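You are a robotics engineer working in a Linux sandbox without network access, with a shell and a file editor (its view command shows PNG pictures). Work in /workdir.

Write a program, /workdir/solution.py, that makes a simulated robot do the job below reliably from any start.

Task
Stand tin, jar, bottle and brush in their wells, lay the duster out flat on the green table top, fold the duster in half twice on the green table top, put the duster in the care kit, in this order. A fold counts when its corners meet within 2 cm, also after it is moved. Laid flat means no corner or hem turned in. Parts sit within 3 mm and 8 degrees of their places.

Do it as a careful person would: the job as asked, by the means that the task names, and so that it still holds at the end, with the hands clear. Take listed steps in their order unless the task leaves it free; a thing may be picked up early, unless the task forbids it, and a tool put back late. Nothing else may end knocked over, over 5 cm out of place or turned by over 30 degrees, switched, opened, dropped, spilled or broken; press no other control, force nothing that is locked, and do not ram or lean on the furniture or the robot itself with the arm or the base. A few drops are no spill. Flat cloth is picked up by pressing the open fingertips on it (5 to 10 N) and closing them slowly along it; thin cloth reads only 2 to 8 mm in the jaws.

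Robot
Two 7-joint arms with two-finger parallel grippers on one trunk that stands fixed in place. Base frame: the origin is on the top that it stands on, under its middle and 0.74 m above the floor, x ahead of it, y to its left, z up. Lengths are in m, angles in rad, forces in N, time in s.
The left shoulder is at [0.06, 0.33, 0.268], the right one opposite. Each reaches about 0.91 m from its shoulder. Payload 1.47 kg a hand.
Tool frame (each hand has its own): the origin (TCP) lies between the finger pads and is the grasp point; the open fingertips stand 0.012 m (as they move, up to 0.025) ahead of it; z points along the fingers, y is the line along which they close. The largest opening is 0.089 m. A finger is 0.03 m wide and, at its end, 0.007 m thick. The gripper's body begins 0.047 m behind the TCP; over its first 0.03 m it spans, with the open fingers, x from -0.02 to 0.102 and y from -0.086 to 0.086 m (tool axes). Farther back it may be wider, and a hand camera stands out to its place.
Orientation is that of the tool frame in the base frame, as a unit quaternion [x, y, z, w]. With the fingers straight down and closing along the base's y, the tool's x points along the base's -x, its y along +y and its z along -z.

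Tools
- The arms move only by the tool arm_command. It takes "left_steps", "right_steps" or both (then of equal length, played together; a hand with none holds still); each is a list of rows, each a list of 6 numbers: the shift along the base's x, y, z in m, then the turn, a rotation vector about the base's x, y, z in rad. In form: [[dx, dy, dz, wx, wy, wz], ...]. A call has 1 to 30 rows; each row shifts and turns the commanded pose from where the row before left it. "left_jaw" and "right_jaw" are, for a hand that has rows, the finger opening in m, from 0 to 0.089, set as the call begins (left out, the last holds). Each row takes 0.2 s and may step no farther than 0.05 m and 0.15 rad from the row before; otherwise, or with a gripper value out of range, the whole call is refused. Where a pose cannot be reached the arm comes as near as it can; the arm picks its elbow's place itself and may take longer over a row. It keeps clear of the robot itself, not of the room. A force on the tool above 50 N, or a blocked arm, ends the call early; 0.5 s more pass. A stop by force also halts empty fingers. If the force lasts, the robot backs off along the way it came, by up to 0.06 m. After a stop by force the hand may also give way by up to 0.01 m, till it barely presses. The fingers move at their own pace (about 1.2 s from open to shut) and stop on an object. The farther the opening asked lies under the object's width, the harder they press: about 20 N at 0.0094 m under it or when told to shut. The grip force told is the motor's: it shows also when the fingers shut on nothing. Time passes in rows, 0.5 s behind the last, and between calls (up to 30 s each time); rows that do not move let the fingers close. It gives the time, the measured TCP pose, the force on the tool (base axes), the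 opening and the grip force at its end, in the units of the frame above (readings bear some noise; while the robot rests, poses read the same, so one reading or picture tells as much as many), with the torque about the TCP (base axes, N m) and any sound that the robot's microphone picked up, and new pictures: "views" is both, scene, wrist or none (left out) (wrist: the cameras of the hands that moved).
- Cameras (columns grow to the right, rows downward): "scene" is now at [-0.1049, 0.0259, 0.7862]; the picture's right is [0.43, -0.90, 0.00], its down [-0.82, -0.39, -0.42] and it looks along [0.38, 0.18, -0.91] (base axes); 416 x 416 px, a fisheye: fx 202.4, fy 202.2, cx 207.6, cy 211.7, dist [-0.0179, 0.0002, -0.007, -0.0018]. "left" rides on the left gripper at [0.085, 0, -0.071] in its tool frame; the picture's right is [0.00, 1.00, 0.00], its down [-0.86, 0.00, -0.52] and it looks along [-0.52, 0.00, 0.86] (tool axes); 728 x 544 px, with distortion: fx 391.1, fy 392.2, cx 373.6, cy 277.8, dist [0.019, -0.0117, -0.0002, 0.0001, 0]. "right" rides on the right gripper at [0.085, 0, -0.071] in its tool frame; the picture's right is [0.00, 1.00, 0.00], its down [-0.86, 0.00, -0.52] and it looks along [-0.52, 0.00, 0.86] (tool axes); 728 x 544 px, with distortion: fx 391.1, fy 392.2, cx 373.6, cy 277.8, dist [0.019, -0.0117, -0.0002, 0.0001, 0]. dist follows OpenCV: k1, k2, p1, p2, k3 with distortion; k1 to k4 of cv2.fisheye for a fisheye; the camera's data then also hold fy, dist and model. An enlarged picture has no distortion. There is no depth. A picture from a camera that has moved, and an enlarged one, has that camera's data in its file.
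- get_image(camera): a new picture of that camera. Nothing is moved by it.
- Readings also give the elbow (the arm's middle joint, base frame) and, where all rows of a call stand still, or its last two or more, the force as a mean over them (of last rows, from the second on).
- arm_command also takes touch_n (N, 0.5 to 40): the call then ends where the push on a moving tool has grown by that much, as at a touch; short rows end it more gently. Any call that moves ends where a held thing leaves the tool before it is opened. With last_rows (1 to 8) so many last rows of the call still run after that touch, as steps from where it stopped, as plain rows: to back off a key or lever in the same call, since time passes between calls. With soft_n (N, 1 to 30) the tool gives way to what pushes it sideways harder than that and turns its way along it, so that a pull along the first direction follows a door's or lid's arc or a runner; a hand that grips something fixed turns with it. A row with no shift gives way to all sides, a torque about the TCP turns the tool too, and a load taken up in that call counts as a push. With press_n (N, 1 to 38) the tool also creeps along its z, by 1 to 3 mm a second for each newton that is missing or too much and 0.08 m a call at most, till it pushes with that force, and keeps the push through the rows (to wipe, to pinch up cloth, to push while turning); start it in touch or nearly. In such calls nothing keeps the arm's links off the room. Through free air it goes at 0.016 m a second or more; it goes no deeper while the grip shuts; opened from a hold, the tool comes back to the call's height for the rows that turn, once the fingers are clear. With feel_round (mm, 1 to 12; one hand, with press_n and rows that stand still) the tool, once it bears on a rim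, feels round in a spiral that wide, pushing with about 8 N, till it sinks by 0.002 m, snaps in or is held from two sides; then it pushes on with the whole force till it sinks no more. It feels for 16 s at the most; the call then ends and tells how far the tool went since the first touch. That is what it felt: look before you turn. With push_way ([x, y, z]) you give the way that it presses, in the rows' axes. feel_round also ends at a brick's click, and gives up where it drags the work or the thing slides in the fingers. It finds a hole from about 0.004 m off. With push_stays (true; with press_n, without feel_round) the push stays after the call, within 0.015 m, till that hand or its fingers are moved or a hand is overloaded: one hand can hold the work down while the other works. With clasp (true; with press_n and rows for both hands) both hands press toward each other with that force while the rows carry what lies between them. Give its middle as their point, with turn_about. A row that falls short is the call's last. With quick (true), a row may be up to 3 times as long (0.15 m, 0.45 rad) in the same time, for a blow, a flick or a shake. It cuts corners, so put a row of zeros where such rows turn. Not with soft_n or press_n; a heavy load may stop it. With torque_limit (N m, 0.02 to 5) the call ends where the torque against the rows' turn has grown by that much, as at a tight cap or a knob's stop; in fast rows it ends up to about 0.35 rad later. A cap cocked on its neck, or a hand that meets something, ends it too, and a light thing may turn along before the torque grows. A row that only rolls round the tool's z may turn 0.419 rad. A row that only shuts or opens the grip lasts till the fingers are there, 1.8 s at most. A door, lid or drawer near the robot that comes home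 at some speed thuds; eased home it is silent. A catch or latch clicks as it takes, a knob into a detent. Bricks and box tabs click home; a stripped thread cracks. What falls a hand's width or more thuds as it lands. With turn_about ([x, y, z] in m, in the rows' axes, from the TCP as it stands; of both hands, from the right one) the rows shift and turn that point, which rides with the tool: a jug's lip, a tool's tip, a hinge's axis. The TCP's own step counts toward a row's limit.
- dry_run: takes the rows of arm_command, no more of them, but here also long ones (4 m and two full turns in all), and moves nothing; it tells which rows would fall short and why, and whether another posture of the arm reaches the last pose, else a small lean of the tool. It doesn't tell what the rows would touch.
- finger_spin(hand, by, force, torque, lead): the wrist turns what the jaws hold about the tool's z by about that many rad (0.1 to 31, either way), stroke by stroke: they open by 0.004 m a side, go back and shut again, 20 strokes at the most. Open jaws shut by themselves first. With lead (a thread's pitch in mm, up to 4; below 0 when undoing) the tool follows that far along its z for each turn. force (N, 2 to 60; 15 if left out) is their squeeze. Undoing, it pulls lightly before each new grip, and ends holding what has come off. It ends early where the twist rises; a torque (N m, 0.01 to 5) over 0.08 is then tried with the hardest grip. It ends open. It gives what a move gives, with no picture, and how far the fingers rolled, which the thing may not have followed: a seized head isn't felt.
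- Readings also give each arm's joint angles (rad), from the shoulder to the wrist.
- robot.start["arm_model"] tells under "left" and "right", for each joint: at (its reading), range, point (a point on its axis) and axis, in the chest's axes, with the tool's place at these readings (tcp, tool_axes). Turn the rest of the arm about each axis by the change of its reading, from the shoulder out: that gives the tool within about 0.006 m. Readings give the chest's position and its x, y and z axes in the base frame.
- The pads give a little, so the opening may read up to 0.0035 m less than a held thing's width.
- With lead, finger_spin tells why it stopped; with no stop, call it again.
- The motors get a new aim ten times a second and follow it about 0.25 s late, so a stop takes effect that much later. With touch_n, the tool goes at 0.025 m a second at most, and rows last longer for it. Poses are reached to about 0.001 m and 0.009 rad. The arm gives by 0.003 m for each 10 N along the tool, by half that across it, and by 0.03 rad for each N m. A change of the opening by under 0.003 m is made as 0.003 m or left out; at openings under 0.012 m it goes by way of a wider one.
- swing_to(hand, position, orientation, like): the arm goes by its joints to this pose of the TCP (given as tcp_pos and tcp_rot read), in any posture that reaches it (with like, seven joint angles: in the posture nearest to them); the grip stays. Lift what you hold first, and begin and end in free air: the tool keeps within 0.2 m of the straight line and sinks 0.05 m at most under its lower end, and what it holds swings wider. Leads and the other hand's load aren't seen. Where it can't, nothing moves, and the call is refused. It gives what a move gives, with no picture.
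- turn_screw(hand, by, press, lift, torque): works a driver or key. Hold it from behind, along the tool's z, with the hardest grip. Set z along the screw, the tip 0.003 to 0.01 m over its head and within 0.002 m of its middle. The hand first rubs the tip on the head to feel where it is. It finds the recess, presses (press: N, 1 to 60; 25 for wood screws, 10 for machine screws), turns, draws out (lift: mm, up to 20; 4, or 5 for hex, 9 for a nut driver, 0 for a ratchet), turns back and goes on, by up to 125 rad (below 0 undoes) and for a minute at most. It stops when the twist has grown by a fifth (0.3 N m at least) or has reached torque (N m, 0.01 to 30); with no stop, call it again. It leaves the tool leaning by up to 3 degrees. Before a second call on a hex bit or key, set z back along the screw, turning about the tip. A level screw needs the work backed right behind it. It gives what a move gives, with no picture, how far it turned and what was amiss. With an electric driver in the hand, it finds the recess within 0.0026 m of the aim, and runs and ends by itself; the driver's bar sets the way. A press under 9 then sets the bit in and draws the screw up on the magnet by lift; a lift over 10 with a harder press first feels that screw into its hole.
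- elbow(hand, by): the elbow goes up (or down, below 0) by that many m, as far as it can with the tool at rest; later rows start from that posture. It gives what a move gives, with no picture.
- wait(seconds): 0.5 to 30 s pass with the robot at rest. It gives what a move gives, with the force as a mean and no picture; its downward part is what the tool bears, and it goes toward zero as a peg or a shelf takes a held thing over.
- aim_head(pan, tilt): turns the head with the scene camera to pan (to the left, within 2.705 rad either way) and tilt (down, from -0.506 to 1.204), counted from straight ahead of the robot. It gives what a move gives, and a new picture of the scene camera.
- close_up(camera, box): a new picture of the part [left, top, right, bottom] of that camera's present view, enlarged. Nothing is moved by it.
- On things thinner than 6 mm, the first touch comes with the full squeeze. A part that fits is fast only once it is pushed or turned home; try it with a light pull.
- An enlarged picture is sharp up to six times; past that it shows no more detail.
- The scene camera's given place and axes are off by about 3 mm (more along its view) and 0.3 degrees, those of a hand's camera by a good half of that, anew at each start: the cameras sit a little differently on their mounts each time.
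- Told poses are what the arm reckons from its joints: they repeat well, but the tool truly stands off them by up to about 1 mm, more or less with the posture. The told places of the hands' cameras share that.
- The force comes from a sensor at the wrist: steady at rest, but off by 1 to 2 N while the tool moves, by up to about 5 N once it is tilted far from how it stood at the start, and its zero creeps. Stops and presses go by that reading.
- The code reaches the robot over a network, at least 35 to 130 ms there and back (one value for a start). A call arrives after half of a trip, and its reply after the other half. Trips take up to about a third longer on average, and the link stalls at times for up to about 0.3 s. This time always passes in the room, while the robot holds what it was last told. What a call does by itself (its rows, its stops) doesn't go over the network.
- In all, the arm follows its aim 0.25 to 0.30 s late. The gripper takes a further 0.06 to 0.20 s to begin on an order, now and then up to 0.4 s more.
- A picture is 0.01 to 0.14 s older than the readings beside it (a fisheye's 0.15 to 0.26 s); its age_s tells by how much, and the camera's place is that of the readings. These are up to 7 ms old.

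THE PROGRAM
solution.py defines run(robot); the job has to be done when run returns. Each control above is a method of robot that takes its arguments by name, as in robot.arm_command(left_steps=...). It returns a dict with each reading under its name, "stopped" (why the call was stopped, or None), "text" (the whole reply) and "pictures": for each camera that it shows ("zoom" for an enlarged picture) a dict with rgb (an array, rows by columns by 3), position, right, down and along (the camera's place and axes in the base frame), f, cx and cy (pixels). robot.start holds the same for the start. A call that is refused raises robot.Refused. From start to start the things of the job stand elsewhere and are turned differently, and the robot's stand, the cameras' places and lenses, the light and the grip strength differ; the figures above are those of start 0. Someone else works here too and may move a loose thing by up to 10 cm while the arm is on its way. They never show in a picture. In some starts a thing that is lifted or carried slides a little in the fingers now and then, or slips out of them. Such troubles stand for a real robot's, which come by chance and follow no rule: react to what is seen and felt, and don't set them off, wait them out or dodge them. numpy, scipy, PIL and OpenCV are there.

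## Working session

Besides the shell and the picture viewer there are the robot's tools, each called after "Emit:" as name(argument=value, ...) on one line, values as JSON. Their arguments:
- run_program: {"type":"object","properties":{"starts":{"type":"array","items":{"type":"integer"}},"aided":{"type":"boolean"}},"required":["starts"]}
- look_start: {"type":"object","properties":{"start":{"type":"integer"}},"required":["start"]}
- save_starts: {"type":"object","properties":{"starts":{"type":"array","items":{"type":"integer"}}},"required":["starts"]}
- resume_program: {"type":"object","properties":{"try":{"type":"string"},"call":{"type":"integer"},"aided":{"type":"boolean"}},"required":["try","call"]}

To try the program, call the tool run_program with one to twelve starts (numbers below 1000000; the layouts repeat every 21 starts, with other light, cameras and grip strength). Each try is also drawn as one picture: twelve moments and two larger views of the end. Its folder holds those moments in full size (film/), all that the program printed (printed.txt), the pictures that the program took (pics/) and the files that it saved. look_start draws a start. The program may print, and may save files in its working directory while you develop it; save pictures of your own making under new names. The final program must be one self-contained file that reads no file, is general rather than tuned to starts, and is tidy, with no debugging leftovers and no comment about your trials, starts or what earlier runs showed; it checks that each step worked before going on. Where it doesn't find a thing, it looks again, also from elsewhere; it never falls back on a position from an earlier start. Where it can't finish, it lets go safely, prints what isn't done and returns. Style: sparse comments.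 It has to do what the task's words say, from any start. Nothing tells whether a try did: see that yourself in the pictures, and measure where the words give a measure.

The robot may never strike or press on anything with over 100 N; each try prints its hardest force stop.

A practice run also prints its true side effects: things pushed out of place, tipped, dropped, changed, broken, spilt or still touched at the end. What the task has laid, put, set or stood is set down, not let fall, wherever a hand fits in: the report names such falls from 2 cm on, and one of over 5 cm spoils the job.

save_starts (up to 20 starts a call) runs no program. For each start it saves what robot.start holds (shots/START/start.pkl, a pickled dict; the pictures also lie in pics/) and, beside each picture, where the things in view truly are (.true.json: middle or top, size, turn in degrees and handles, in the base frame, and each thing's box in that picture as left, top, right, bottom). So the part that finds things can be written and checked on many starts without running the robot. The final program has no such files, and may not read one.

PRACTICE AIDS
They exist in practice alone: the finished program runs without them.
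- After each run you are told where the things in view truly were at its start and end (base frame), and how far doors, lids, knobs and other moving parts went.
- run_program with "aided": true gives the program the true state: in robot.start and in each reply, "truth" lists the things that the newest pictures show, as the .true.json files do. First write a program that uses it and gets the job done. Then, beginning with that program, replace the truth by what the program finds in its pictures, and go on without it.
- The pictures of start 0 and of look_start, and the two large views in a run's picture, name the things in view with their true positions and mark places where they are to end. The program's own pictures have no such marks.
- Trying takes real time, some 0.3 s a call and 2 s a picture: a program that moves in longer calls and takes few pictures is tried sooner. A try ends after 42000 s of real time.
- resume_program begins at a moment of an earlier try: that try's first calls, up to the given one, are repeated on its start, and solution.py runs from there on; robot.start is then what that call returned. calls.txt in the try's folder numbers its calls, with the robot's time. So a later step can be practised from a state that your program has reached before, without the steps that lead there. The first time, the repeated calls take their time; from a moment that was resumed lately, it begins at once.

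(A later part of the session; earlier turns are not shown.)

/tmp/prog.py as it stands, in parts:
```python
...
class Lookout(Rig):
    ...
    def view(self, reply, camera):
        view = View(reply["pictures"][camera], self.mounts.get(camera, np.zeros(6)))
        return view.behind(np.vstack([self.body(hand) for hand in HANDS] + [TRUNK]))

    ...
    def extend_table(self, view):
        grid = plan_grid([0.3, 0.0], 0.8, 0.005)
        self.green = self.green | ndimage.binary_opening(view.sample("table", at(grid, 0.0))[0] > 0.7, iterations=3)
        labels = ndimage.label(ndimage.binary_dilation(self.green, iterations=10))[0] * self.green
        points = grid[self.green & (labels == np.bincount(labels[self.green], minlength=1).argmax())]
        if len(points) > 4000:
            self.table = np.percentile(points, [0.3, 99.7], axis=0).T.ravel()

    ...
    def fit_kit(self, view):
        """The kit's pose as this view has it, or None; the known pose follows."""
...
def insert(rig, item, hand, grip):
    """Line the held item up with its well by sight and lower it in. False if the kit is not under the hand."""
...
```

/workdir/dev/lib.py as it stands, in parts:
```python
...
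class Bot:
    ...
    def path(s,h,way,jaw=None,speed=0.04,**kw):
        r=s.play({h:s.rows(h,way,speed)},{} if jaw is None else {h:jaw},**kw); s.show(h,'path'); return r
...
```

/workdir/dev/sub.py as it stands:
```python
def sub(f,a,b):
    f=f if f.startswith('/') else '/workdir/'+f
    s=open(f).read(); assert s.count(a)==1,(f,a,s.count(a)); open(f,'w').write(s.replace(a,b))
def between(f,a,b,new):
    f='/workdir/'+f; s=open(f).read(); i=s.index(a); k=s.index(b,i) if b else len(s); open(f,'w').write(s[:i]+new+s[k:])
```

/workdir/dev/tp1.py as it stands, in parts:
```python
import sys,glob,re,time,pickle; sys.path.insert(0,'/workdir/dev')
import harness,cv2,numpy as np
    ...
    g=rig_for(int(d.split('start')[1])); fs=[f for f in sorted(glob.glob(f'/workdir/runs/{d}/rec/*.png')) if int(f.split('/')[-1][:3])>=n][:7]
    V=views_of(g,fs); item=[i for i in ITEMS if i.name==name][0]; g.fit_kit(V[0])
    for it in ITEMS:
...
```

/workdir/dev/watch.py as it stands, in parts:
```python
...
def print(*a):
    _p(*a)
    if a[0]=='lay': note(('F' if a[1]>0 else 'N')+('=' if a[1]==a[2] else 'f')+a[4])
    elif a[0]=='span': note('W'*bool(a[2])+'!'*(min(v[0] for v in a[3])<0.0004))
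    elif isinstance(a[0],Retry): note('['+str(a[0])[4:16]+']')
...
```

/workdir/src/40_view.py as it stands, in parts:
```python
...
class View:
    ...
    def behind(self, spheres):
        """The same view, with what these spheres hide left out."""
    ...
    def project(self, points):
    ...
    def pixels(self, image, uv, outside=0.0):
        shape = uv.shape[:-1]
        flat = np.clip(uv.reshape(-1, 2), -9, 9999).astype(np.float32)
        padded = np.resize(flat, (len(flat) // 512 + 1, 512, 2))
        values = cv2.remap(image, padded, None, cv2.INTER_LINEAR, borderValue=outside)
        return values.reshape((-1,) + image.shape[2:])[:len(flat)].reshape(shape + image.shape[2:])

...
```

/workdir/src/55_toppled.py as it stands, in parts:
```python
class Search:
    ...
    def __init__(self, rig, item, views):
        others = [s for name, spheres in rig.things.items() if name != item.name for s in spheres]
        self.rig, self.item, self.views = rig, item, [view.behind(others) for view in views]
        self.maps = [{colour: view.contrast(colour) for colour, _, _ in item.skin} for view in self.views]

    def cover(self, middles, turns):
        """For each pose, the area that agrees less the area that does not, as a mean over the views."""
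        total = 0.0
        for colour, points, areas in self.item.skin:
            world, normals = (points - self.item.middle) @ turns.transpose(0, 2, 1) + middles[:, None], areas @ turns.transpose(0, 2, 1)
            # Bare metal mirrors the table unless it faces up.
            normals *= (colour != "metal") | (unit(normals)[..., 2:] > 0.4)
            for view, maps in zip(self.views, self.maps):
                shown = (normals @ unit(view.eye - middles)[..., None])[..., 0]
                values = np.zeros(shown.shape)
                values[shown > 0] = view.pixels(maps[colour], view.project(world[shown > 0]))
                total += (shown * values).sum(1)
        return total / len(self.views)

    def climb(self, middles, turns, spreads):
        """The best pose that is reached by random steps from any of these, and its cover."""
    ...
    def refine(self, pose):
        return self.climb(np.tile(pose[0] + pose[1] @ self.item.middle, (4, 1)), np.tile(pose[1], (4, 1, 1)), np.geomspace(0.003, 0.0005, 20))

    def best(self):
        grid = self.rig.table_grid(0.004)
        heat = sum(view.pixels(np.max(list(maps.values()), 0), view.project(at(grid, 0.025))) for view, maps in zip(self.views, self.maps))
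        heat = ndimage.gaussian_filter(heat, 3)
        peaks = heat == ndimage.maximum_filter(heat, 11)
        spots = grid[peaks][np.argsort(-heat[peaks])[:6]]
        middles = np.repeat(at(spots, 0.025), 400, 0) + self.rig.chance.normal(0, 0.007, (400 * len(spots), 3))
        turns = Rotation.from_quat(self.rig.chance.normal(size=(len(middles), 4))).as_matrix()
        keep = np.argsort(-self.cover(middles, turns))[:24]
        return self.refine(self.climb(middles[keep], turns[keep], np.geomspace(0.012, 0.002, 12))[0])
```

View /workdir/viz/m.png

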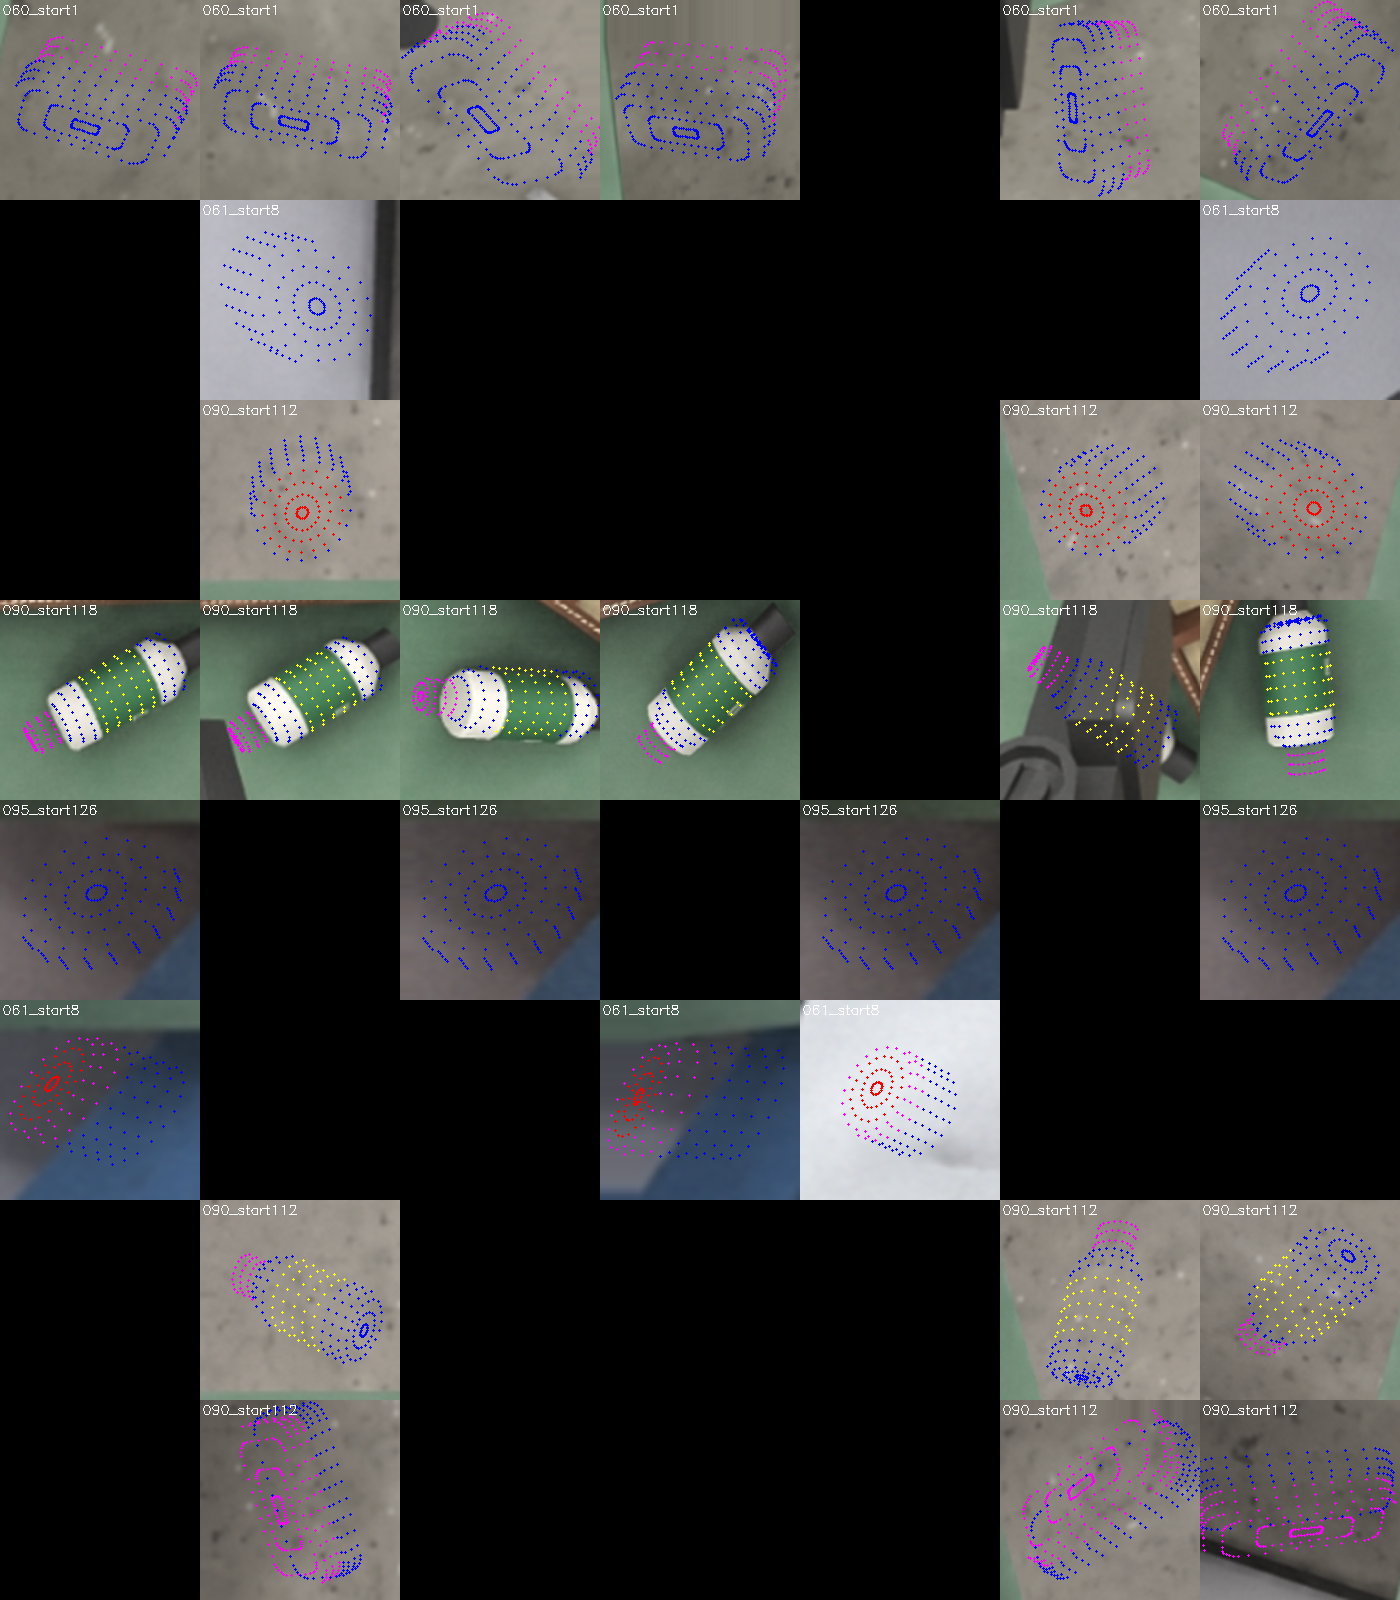

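```bash
cd /workdir; cat > /tmp/e2.py <<'E'
import sys; sys.path.insert(0,'/workdir/dev')
from sub import *
f='src/55_toppled.py'
sub(f,'''    def cover(self, middles, turns):''','''    def read(self, view, image, points):
        """The image's values at those points that are seen against the table."""
        ground = view.eye + (points - view.eye) * view.eye[2] / (view.eye[2] - points[..., 2:])
        inside = ((ground[..., :2] > self.rig.table[::2]) & (ground[..., :2] < self.rig.table[1::2])).all(-1)
        return view.pixels(image, view.project(points)) * (inside & (points[..., 0] > 0.05))

    def cover(self, middles, turns):''')
sub(f,'view.pixels(maps[colour], view.project(world[shown > 0]))','self.read(view, maps[colour], world[shown > 0])')
sub(f,'view.pixels(np.max(list(maps.values()), 0), view.project(at(grid, 0.025)))','self.read(view, np.max(list(maps.values()), 0), at(grid, 0.025))')
sub(f,'400, 0) + self.rig.chance.normal(0, 0.007, (400 *','1000, 0) + self.rig.chance.normal(0, 0.007, (1000 *')
sub(f,'[:24]','[:60]')
E
python /tmp/e2.py; python dev/tp1.py
```

```text
060_start1 brush cover 1087 err [-1. -0.  2.] tilt 85 90 6.3 s
061_start8 tin cover 288 err [-139.  385.   -8.] tilt 143 84 2.0 s
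090_start112 tin cover 331 err [-190.  595.  -21.] tilt 146 84 2.0 s
090_start118 bottle cover 1660 err [-2.  1. -3.] tilt 91 90 3.8 s
095_start126 tin cover 773 err [-345. -149.  -33.] tilt 134 39 2.1 s
061_start8 jar cover 75 err [-153.  780.   10.] tilt 114 0 2.8 s
090_start112 bottle cover 245 err [-177.  524.  -32.] tilt 103 0 3.8 s
090_start112 brush cover 147 err [-162.  169.   13.] tilt 117 0 6.2 s
```

View /workdir/viz/m.png

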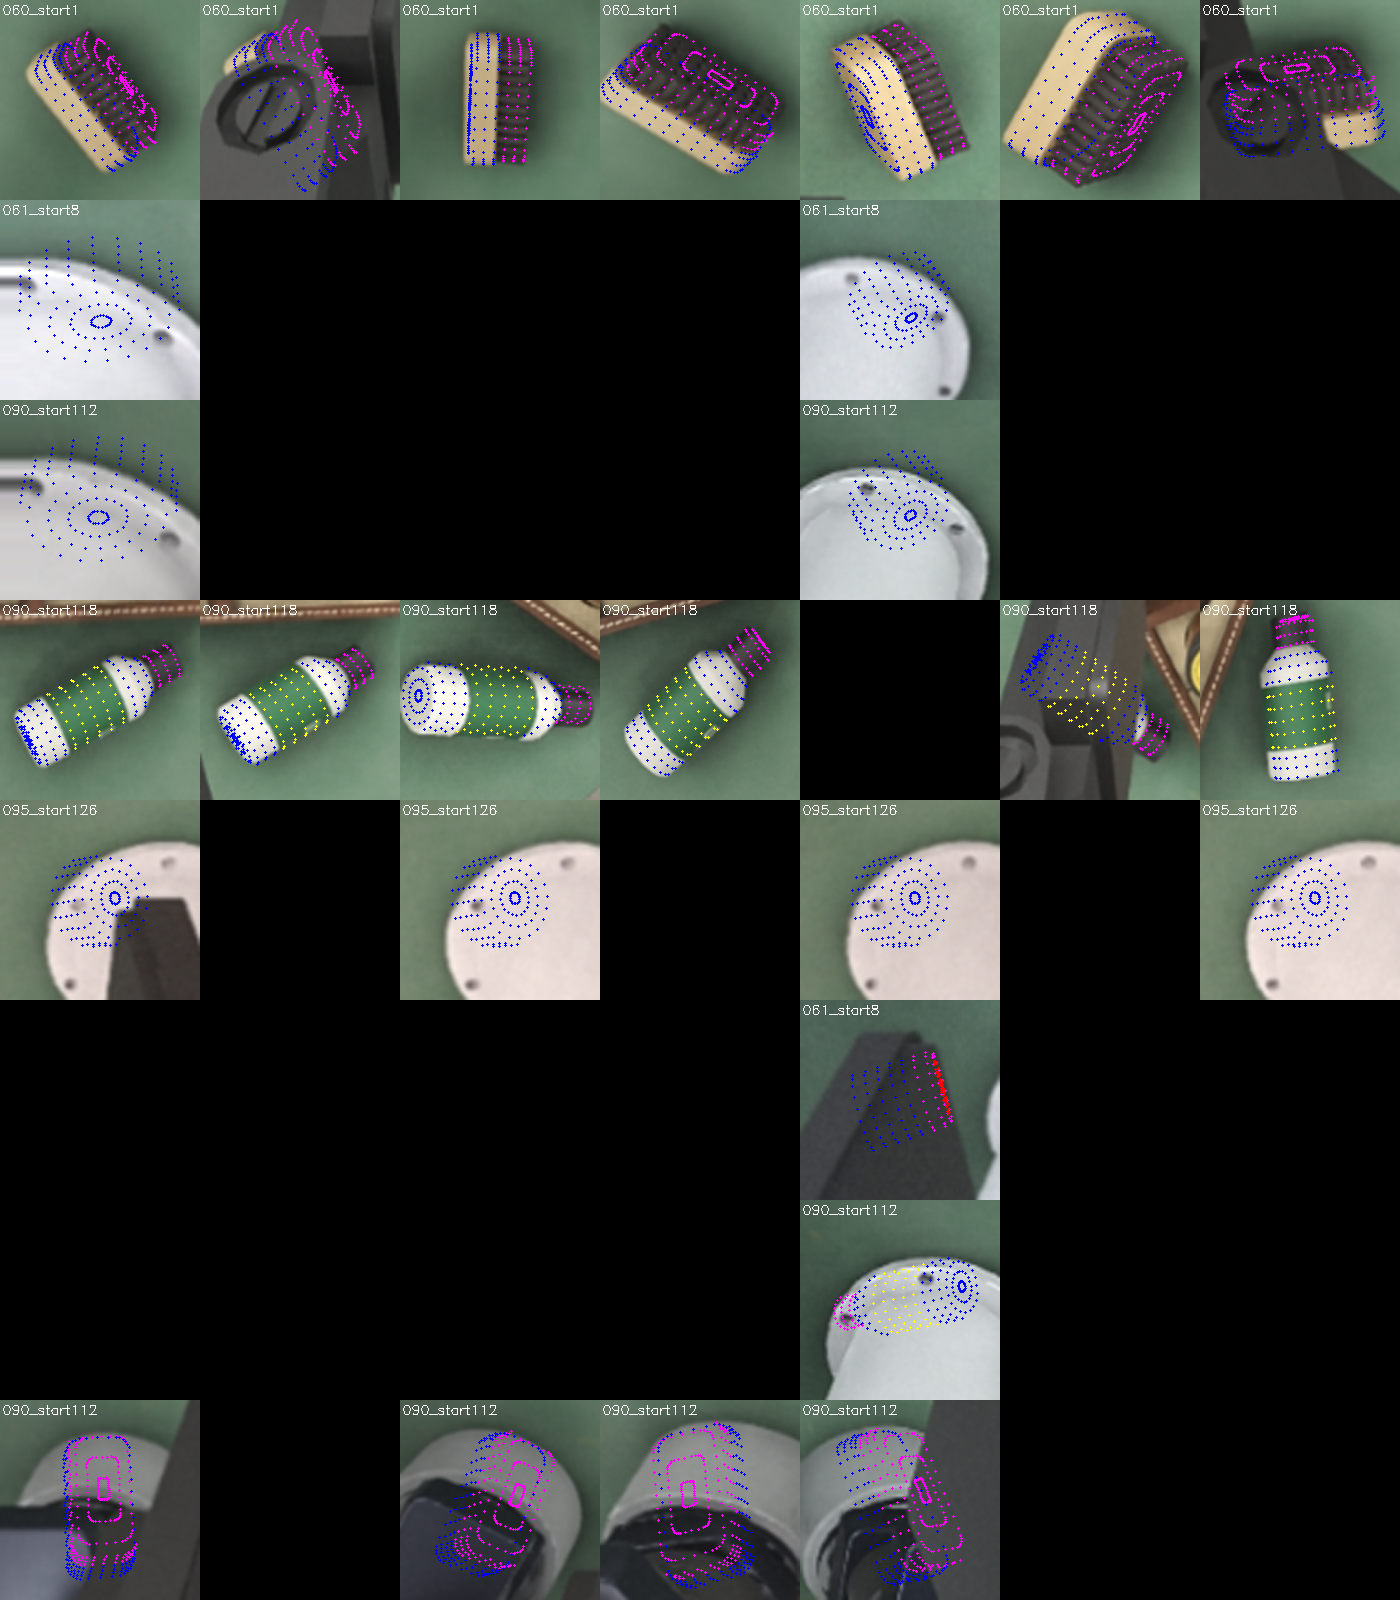

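```bash
cd /workdir; cat > /tmp/e3.py <<'E'
import sys; sys.path.insert(0,'/workdir/dev')
from sub import *
f='src/55_toppled.py'
sub(f,'''        self.rig, self.item, self.views = rig, item, [view.behind(others) for view in views]''','''        feet = [np.r_[at(spot, 0.01), 0.075] for spot in [arm.shoulder for arm in rig.arms.values()] + [TRUNK[0]]]
        self.rig, self.item, self.views = rig, item, [view.behind(others + feet) for view in views]''')
E
python /tmp/e3.py; python dev/tp1.py
```

```text
060_start1 brush cover 1087 err [-1. -0.  2.] tilt 85 90 6.4 s
061_start8 tin cover 80 err [-135.  515.   -7.] tilt 154 84 1.9 s
090_start112 tin cover 83 err [-230.  200.   15.] tilt 125 84 1.9 s
090_start118 bottle cover 1660 err [-2.  1. -3.] tilt 91 90 3.8 s
095_start126 tin cover 623 err [  3.  -7. -24.] tilt 17 39 2.3 s
061_start8 jar cover 74 err [-159.  785.   -0.] tilt 114 0 2.9 s
090_start112 bottle cover 60 err [-233.  108.  -28.] tilt 73 0 4.0 s
090_start112 brush cover 119 err [-131.   89.   27.] tilt 105 0 6.2 s
```

View /workdir/viz/m.png

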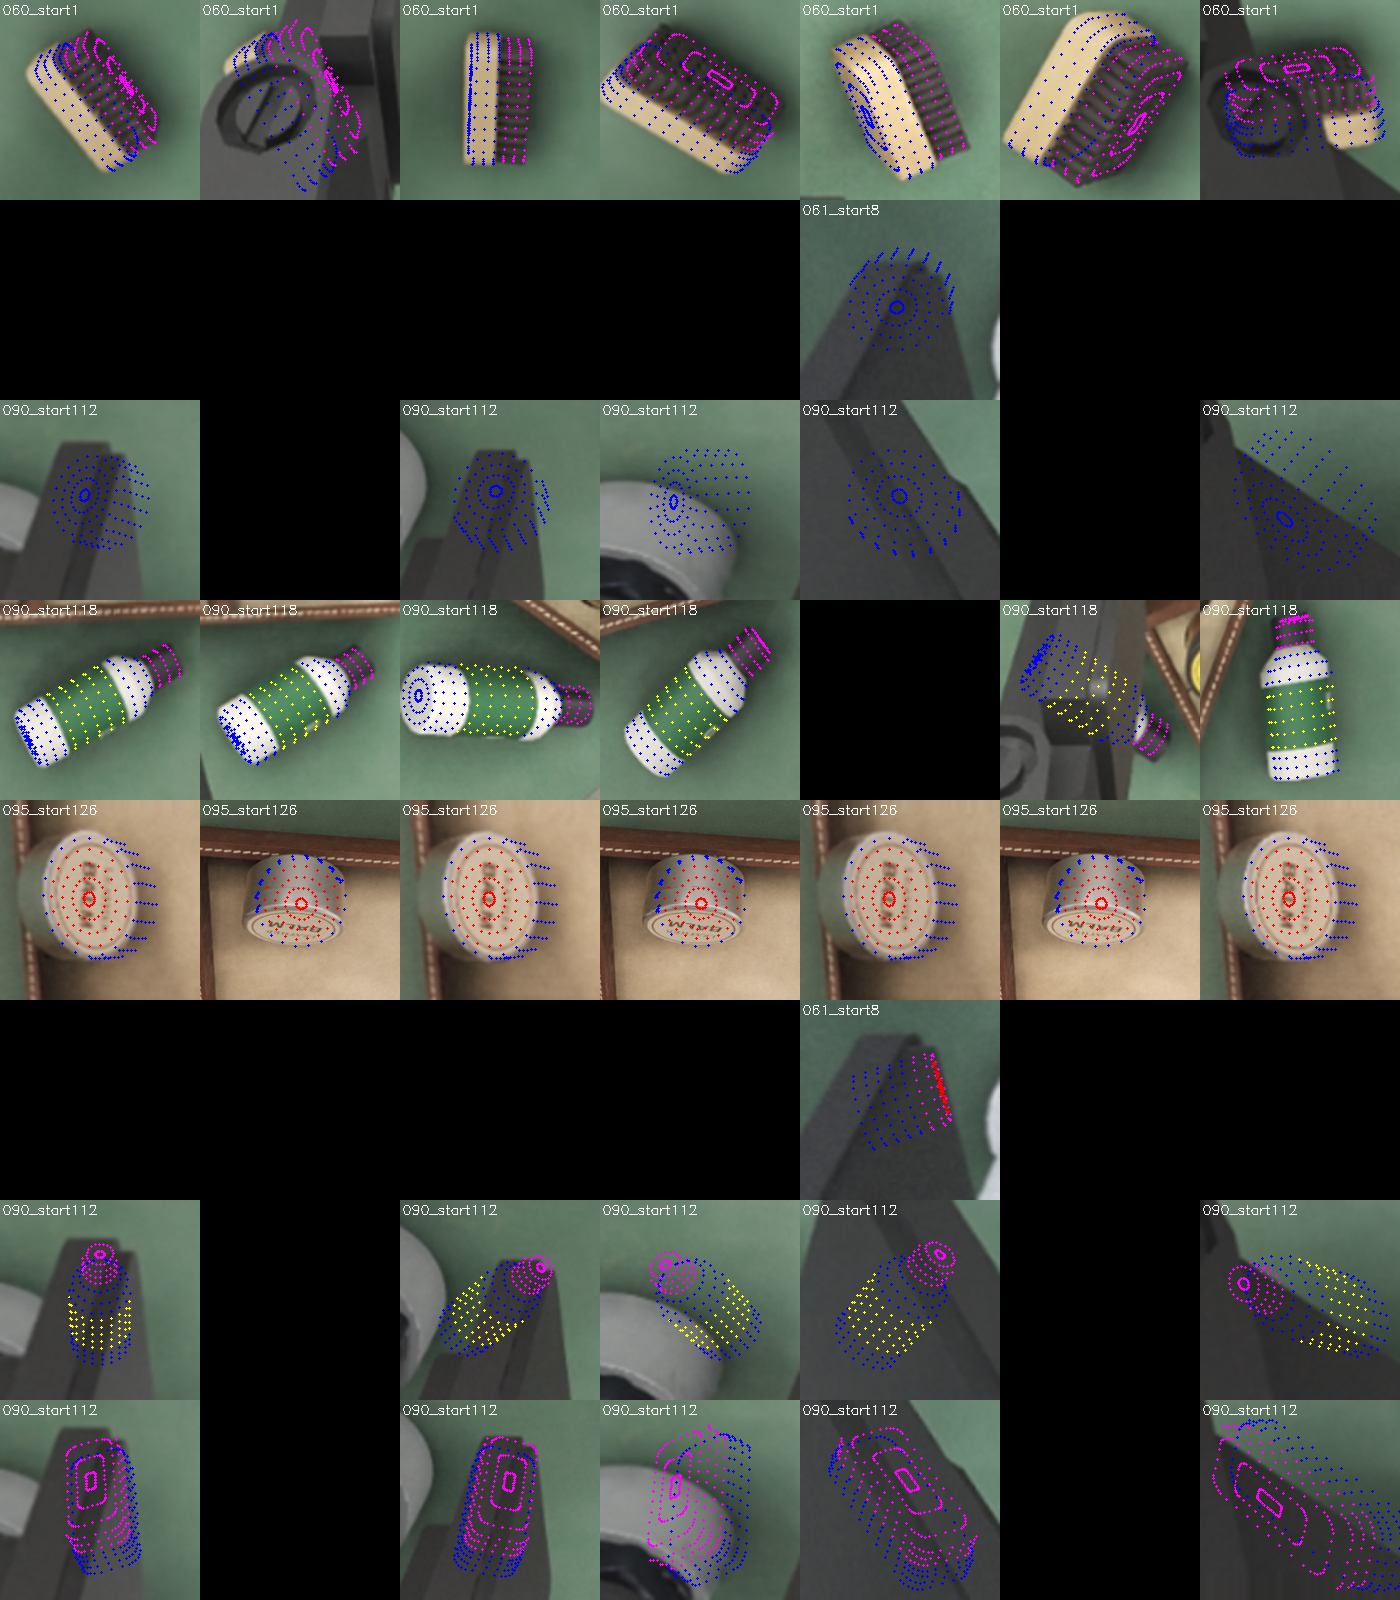

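```bash
cd /workdir; cat > /tmp/e4.py <<'E'
import sys; sys.path.insert(0,'/workdir/dev')
from sub import *
f='src/55_toppled.py'
between(f,'''        middles = np.repeat(at(spots''','''        return self.refine(''','''        middles = at(spots, 0.025)[:, None] + self.rig.chance.normal(0, 0.007, (len(spots), 800, 3))
        turns = Rotation.from_quat(self.rig.chance.normal(size=(800, 4))).as_matrix()
        keep = np.array([np.argsort(-self.cover(some, turns))[:16] for some in middles])
        middles, turns = np.vstack([some[k] for some, k in zip(middles, keep)]), turns[keep.ravel()]
        print((spots*1000).round().tolist(), heat[peaks][np.argsort(-heat[peaks])[:6]].round(1))
''')
sub(f,'self.climb(middles[keep], turns[keep],','self.climb(middles, turns,')
sub(f,'''        total = 0.0
''','''        total, lowest = 0.0, 1.0
''')
sub(f,'''            # Bare metal''','''            lowest = np.minimum(lowest, world[..., 2].min(1))
            # Bare metal''')
sub(f,'''        return total / len(self.views)''','''        return total / len(self.views) + 0.1 * np.minimum(lowest, 0)''')
E
python /tmp/e4.py; sed -n 1,12p dev/sub.py; python dev/tp1.py
```

```text
def sub(f,a,b):
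    f=f if f.startswith('/') else '/workdir/'+f
    s=open(f).read(); assert s.count(a)==1,(f,a,s.count(a)); open(f,'w').write(s.replace(a,b))
def between(f,a,b,new):
    f='/workdir/'+f; s=open(f).read(); i=s.index(a); k=s.index(b,i) if b else len(s); open(f,'w').write(s[:i]+new+s[k:])
[[192.0, -92.0], [408.0, -148.0], [88.0, 476.0], [472.0, -308.0], [364.0, -304.0], [-44.0, -112.0]] [2.5 0.7 0.7 0.1 0.  0. ]
060_start1 brush cover 1087 err [-1. -0.  2.] tilt 86 90 7.5 s
[[70.0, 470.0], [90.0, 414.0], [-50.0, 134.0], [-50.0, 182.0], [-50.0, 178.0], [-50.0, 174.0]] [0.3 0.2 0.  0.  0.  0. ]
061_start8 tin cover 81 err [-133.  514.    9.] tilt 117 84 2.6 s
[[74.0, -73.0], [130.0, 459.0], [-22.0, 319.0], [-22.0, 363.0], [-22.0, 359.0], [-22.0, 355.0]] [0.2 0.2 0.  0.  0.  0. ]
090_start112 tin cover 84 err [-233.  202.   12.] tilt 115 84 2.5 s
[[310.0, -342.0], [526.0, -351.0], [122.0, 446.0], [78.0, 462.0], [66.0, 414.0], [-26.0, 438.0]] [3.1 1.1 0.1 0.1 0.  0. ]
090_start118 bottle cover 1600 err [-1.  2. -0.] tilt 91 90 4.8 s
[[433.0, -148.0], [521.0, -212.0], [401.0, 272.0], [357.0, 468.0], [357.0, 409.0], [357.0, 413.0]] [2.7 0.1 0.  0.  0.  0. ]
095_start126 tin cover 596 err [ 2. -3. -6.] tilt 32 39 2.6 s
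[[98.0, 414.0], [70.0, 470.0], [-50.0, 102.0], [-50.0, 150.0], [-50.0, 146.0], [-50.0, 142.0]] [0.4 0.3 0.  0.  0.  0. ]
061_start8 jar cover 73 err [-141.  773.   25.] tilt 116 0 3.5 s
[[130.0, 455.0], [74.0, -73.0], [-22.0, 343.0], [-22.0, 387.0], [-22.0, 383.0], [-22.0, 379.0]] [0.4 0.4 0.  0.  0.  0. ]
090_start112 bottle cover 61 err [-231.  113.  -15.] tilt 90 0 4.9 s
[[130.0, 455.0], [74.0, -73.0], [458.0, -129.0], [-22.0, 343.0], [-22.0, 387.0], [-22.0, 383.0]] [0.4 0.4 0.2 0.  0.  0. ]
090_start112 brush cover 116 err [-133.   91.   25.] tilt 103 0 7.2 s
```

View /workdir/viz/m.png

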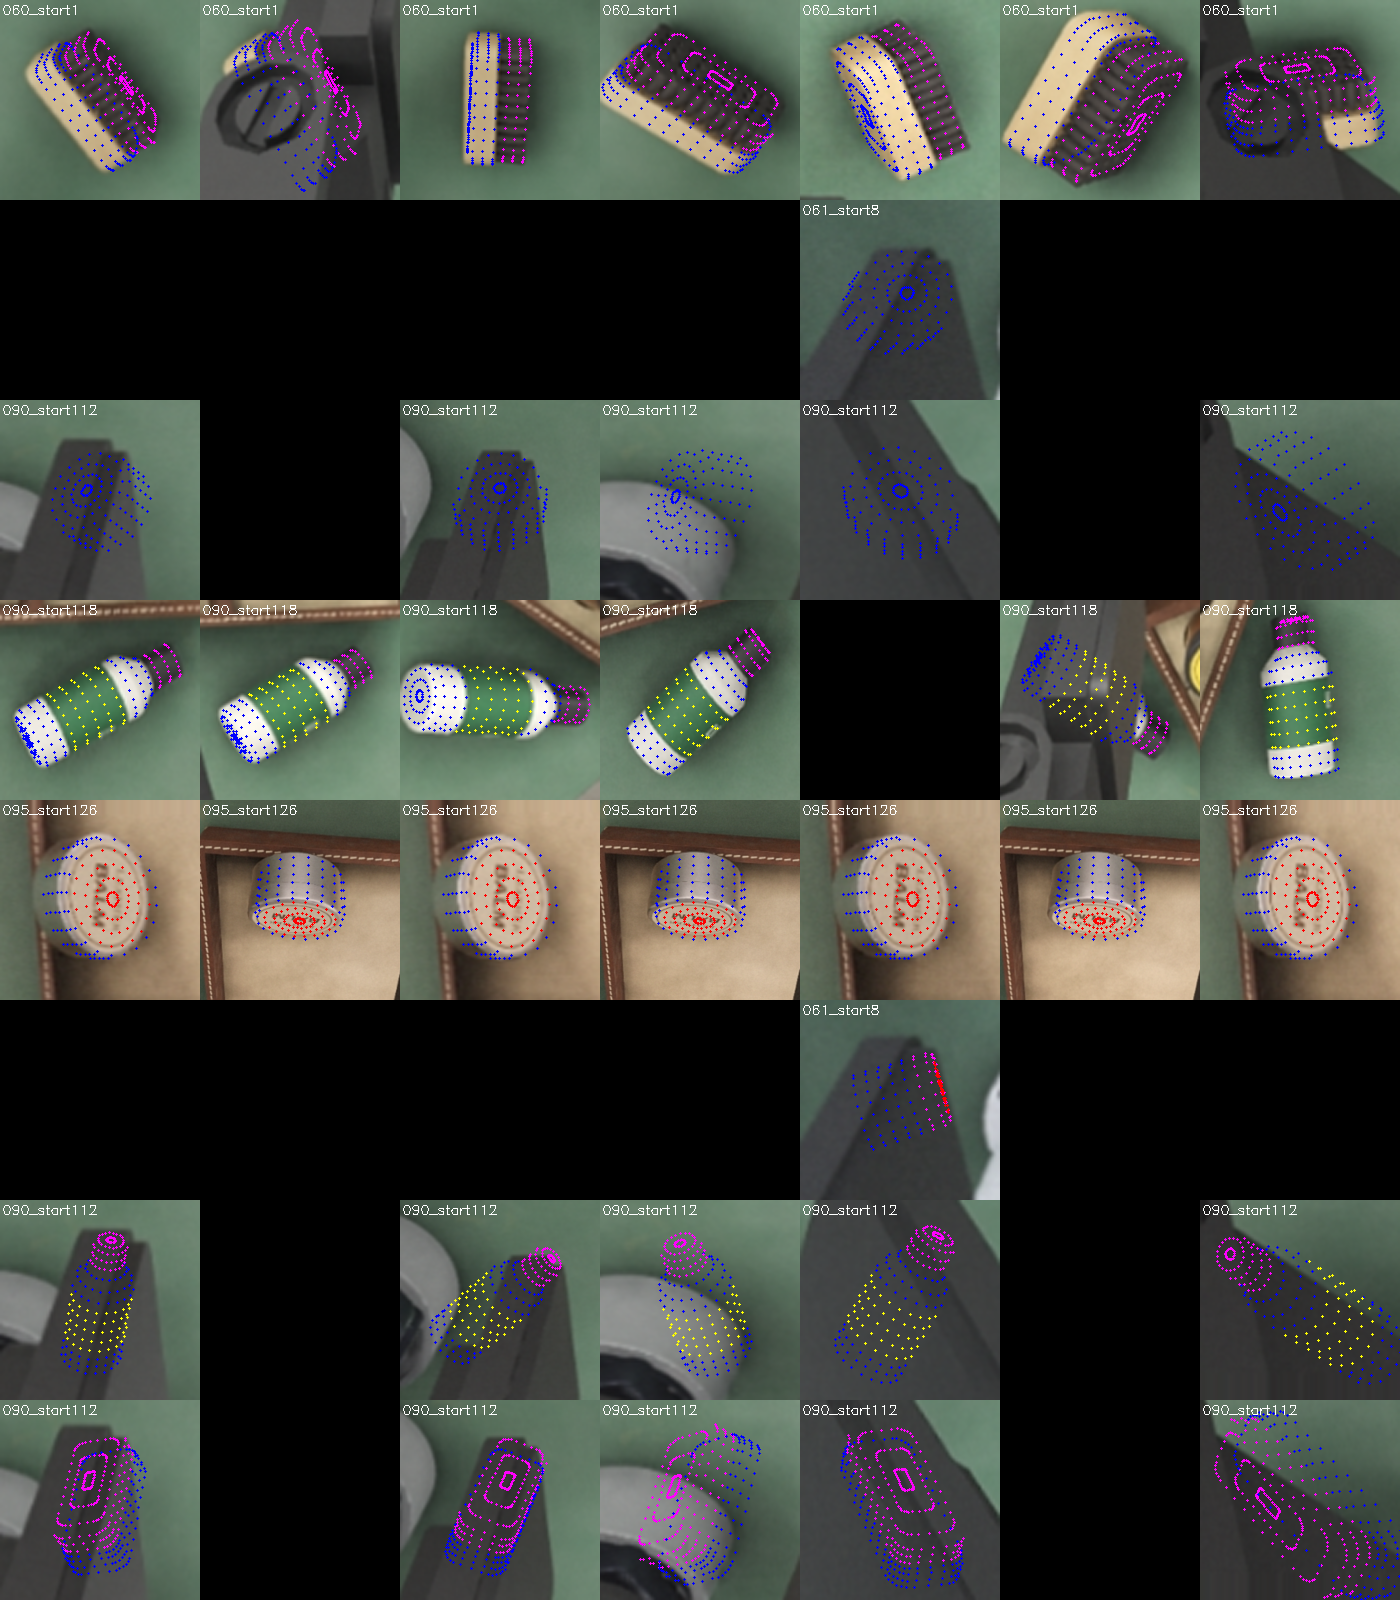

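```bash
cd /workdir; python - <<'E'
import sys; sys.path.insert(0,'/workdir/dev')
from sub import *
sub('dev/tp1.py',"g.fit_kit(V[0])","[g.extend_table(v) for v in V]; g.fit_kit(V[0]); print(g.table)")
E
python dev/tp1.py
```

```text
[-0.15   0.545 -0.405  0.535]
[[189.0, -95.0], [406.0, -151.0], [85.0, 477.0], [470.0, -307.0], [361.0, -307.0], [21.0, -11.0]] [2.5 0.7 0.6 0.1 0.  0. ]
060_start1 brush cover 1088 err [-1. -0.  2.] tilt 85 90 7.4 s
[-0.15   0.545 -0.405  0.53 ]
[[241.0, -82.0], [401.0, -106.0], [69.0, 471.0], [85.0, 414.0], [61.0, -70.0], [-51.0, -46.0]] [2.6 0.3 0.3 0.2 0.2 0. ]
061_start8 tin cover 668 err [ 0. -0.  2.] tilt 84 84 2.7 s
[-0.095  0.6   -0.46   0.485]
[[296.0, -279.0], [128.0, 464.0], [72.0, -72.0], [500.0, -324.0], [440.0, -260.0], [120.0, -340.0]] [2.  0.3 0.2 0.2 0.  0. ]
090_start112 tin cover 661 err [2. 1. 1.] tilt 89 84 2.6 s
[-0.095  0.595 -0.455  0.48 ]
[[310.0, -344.0], [526.0, -352.0], [82.0, 464.0], [62.0, 412.0], [-26.0, 416.0], [-26.0, 384.0]] [3.1 1.1 0.2 0.  0.  0. ]
090_start118 bottle cover 1601 err [-1.  2. -0.] tilt 91 90 4.8 s
[-0.1    0.585 -0.455  0.475]
[[434.0, -146.0], [54.0, -434.0], [522.0, -214.0], [342.0, 306.0], [342.0, 338.0], [346.0, 330.0]] [2.7 0.3 0.1 0.  0.  0. ]
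095_start126 tin cover 598 err [ 2. -2. -5.] tilt 34 39 2.5 s
[-0.15   0.545 -0.405  0.53 ]
[[249.0, -358.0], [121.0, 422.0], [93.0, 414.0], [69.0, 471.0], [65.0, -70.0], [-51.0, -66.0]] [1.5 0.4 0.4 0.3 0.2 0. ]
061_start8 jar cover 343 err [-3. -0.  3.] tilt 10 0 3.6 s
[-0.095  0.6   -0.46   0.485]
[[276.0, -176.0], [296.0, -279.0], [128.0, 460.0], [76.0, -72.0], [124.0, -340.0], [-24.0, -44.0]] [2.7 2.  0.5 0.4 0.  0. ]
090_start112 bottle cover 902 err [3. 1. 4.] tilt 1 0 4.7 s
[-0.095  0.6   -0.46   0.485]
[[128.0, 460.0], [76.0, -72.0], [504.0, -324.0], [460.0, -128.0], [124.0, -340.0], [440.0, -260.0]] [0.5 0.4 0.2 0.2 0.  0. ]
090_start112 brush cover 128 err [-77. 622.  23.] tilt 92 0 7.1 s
```

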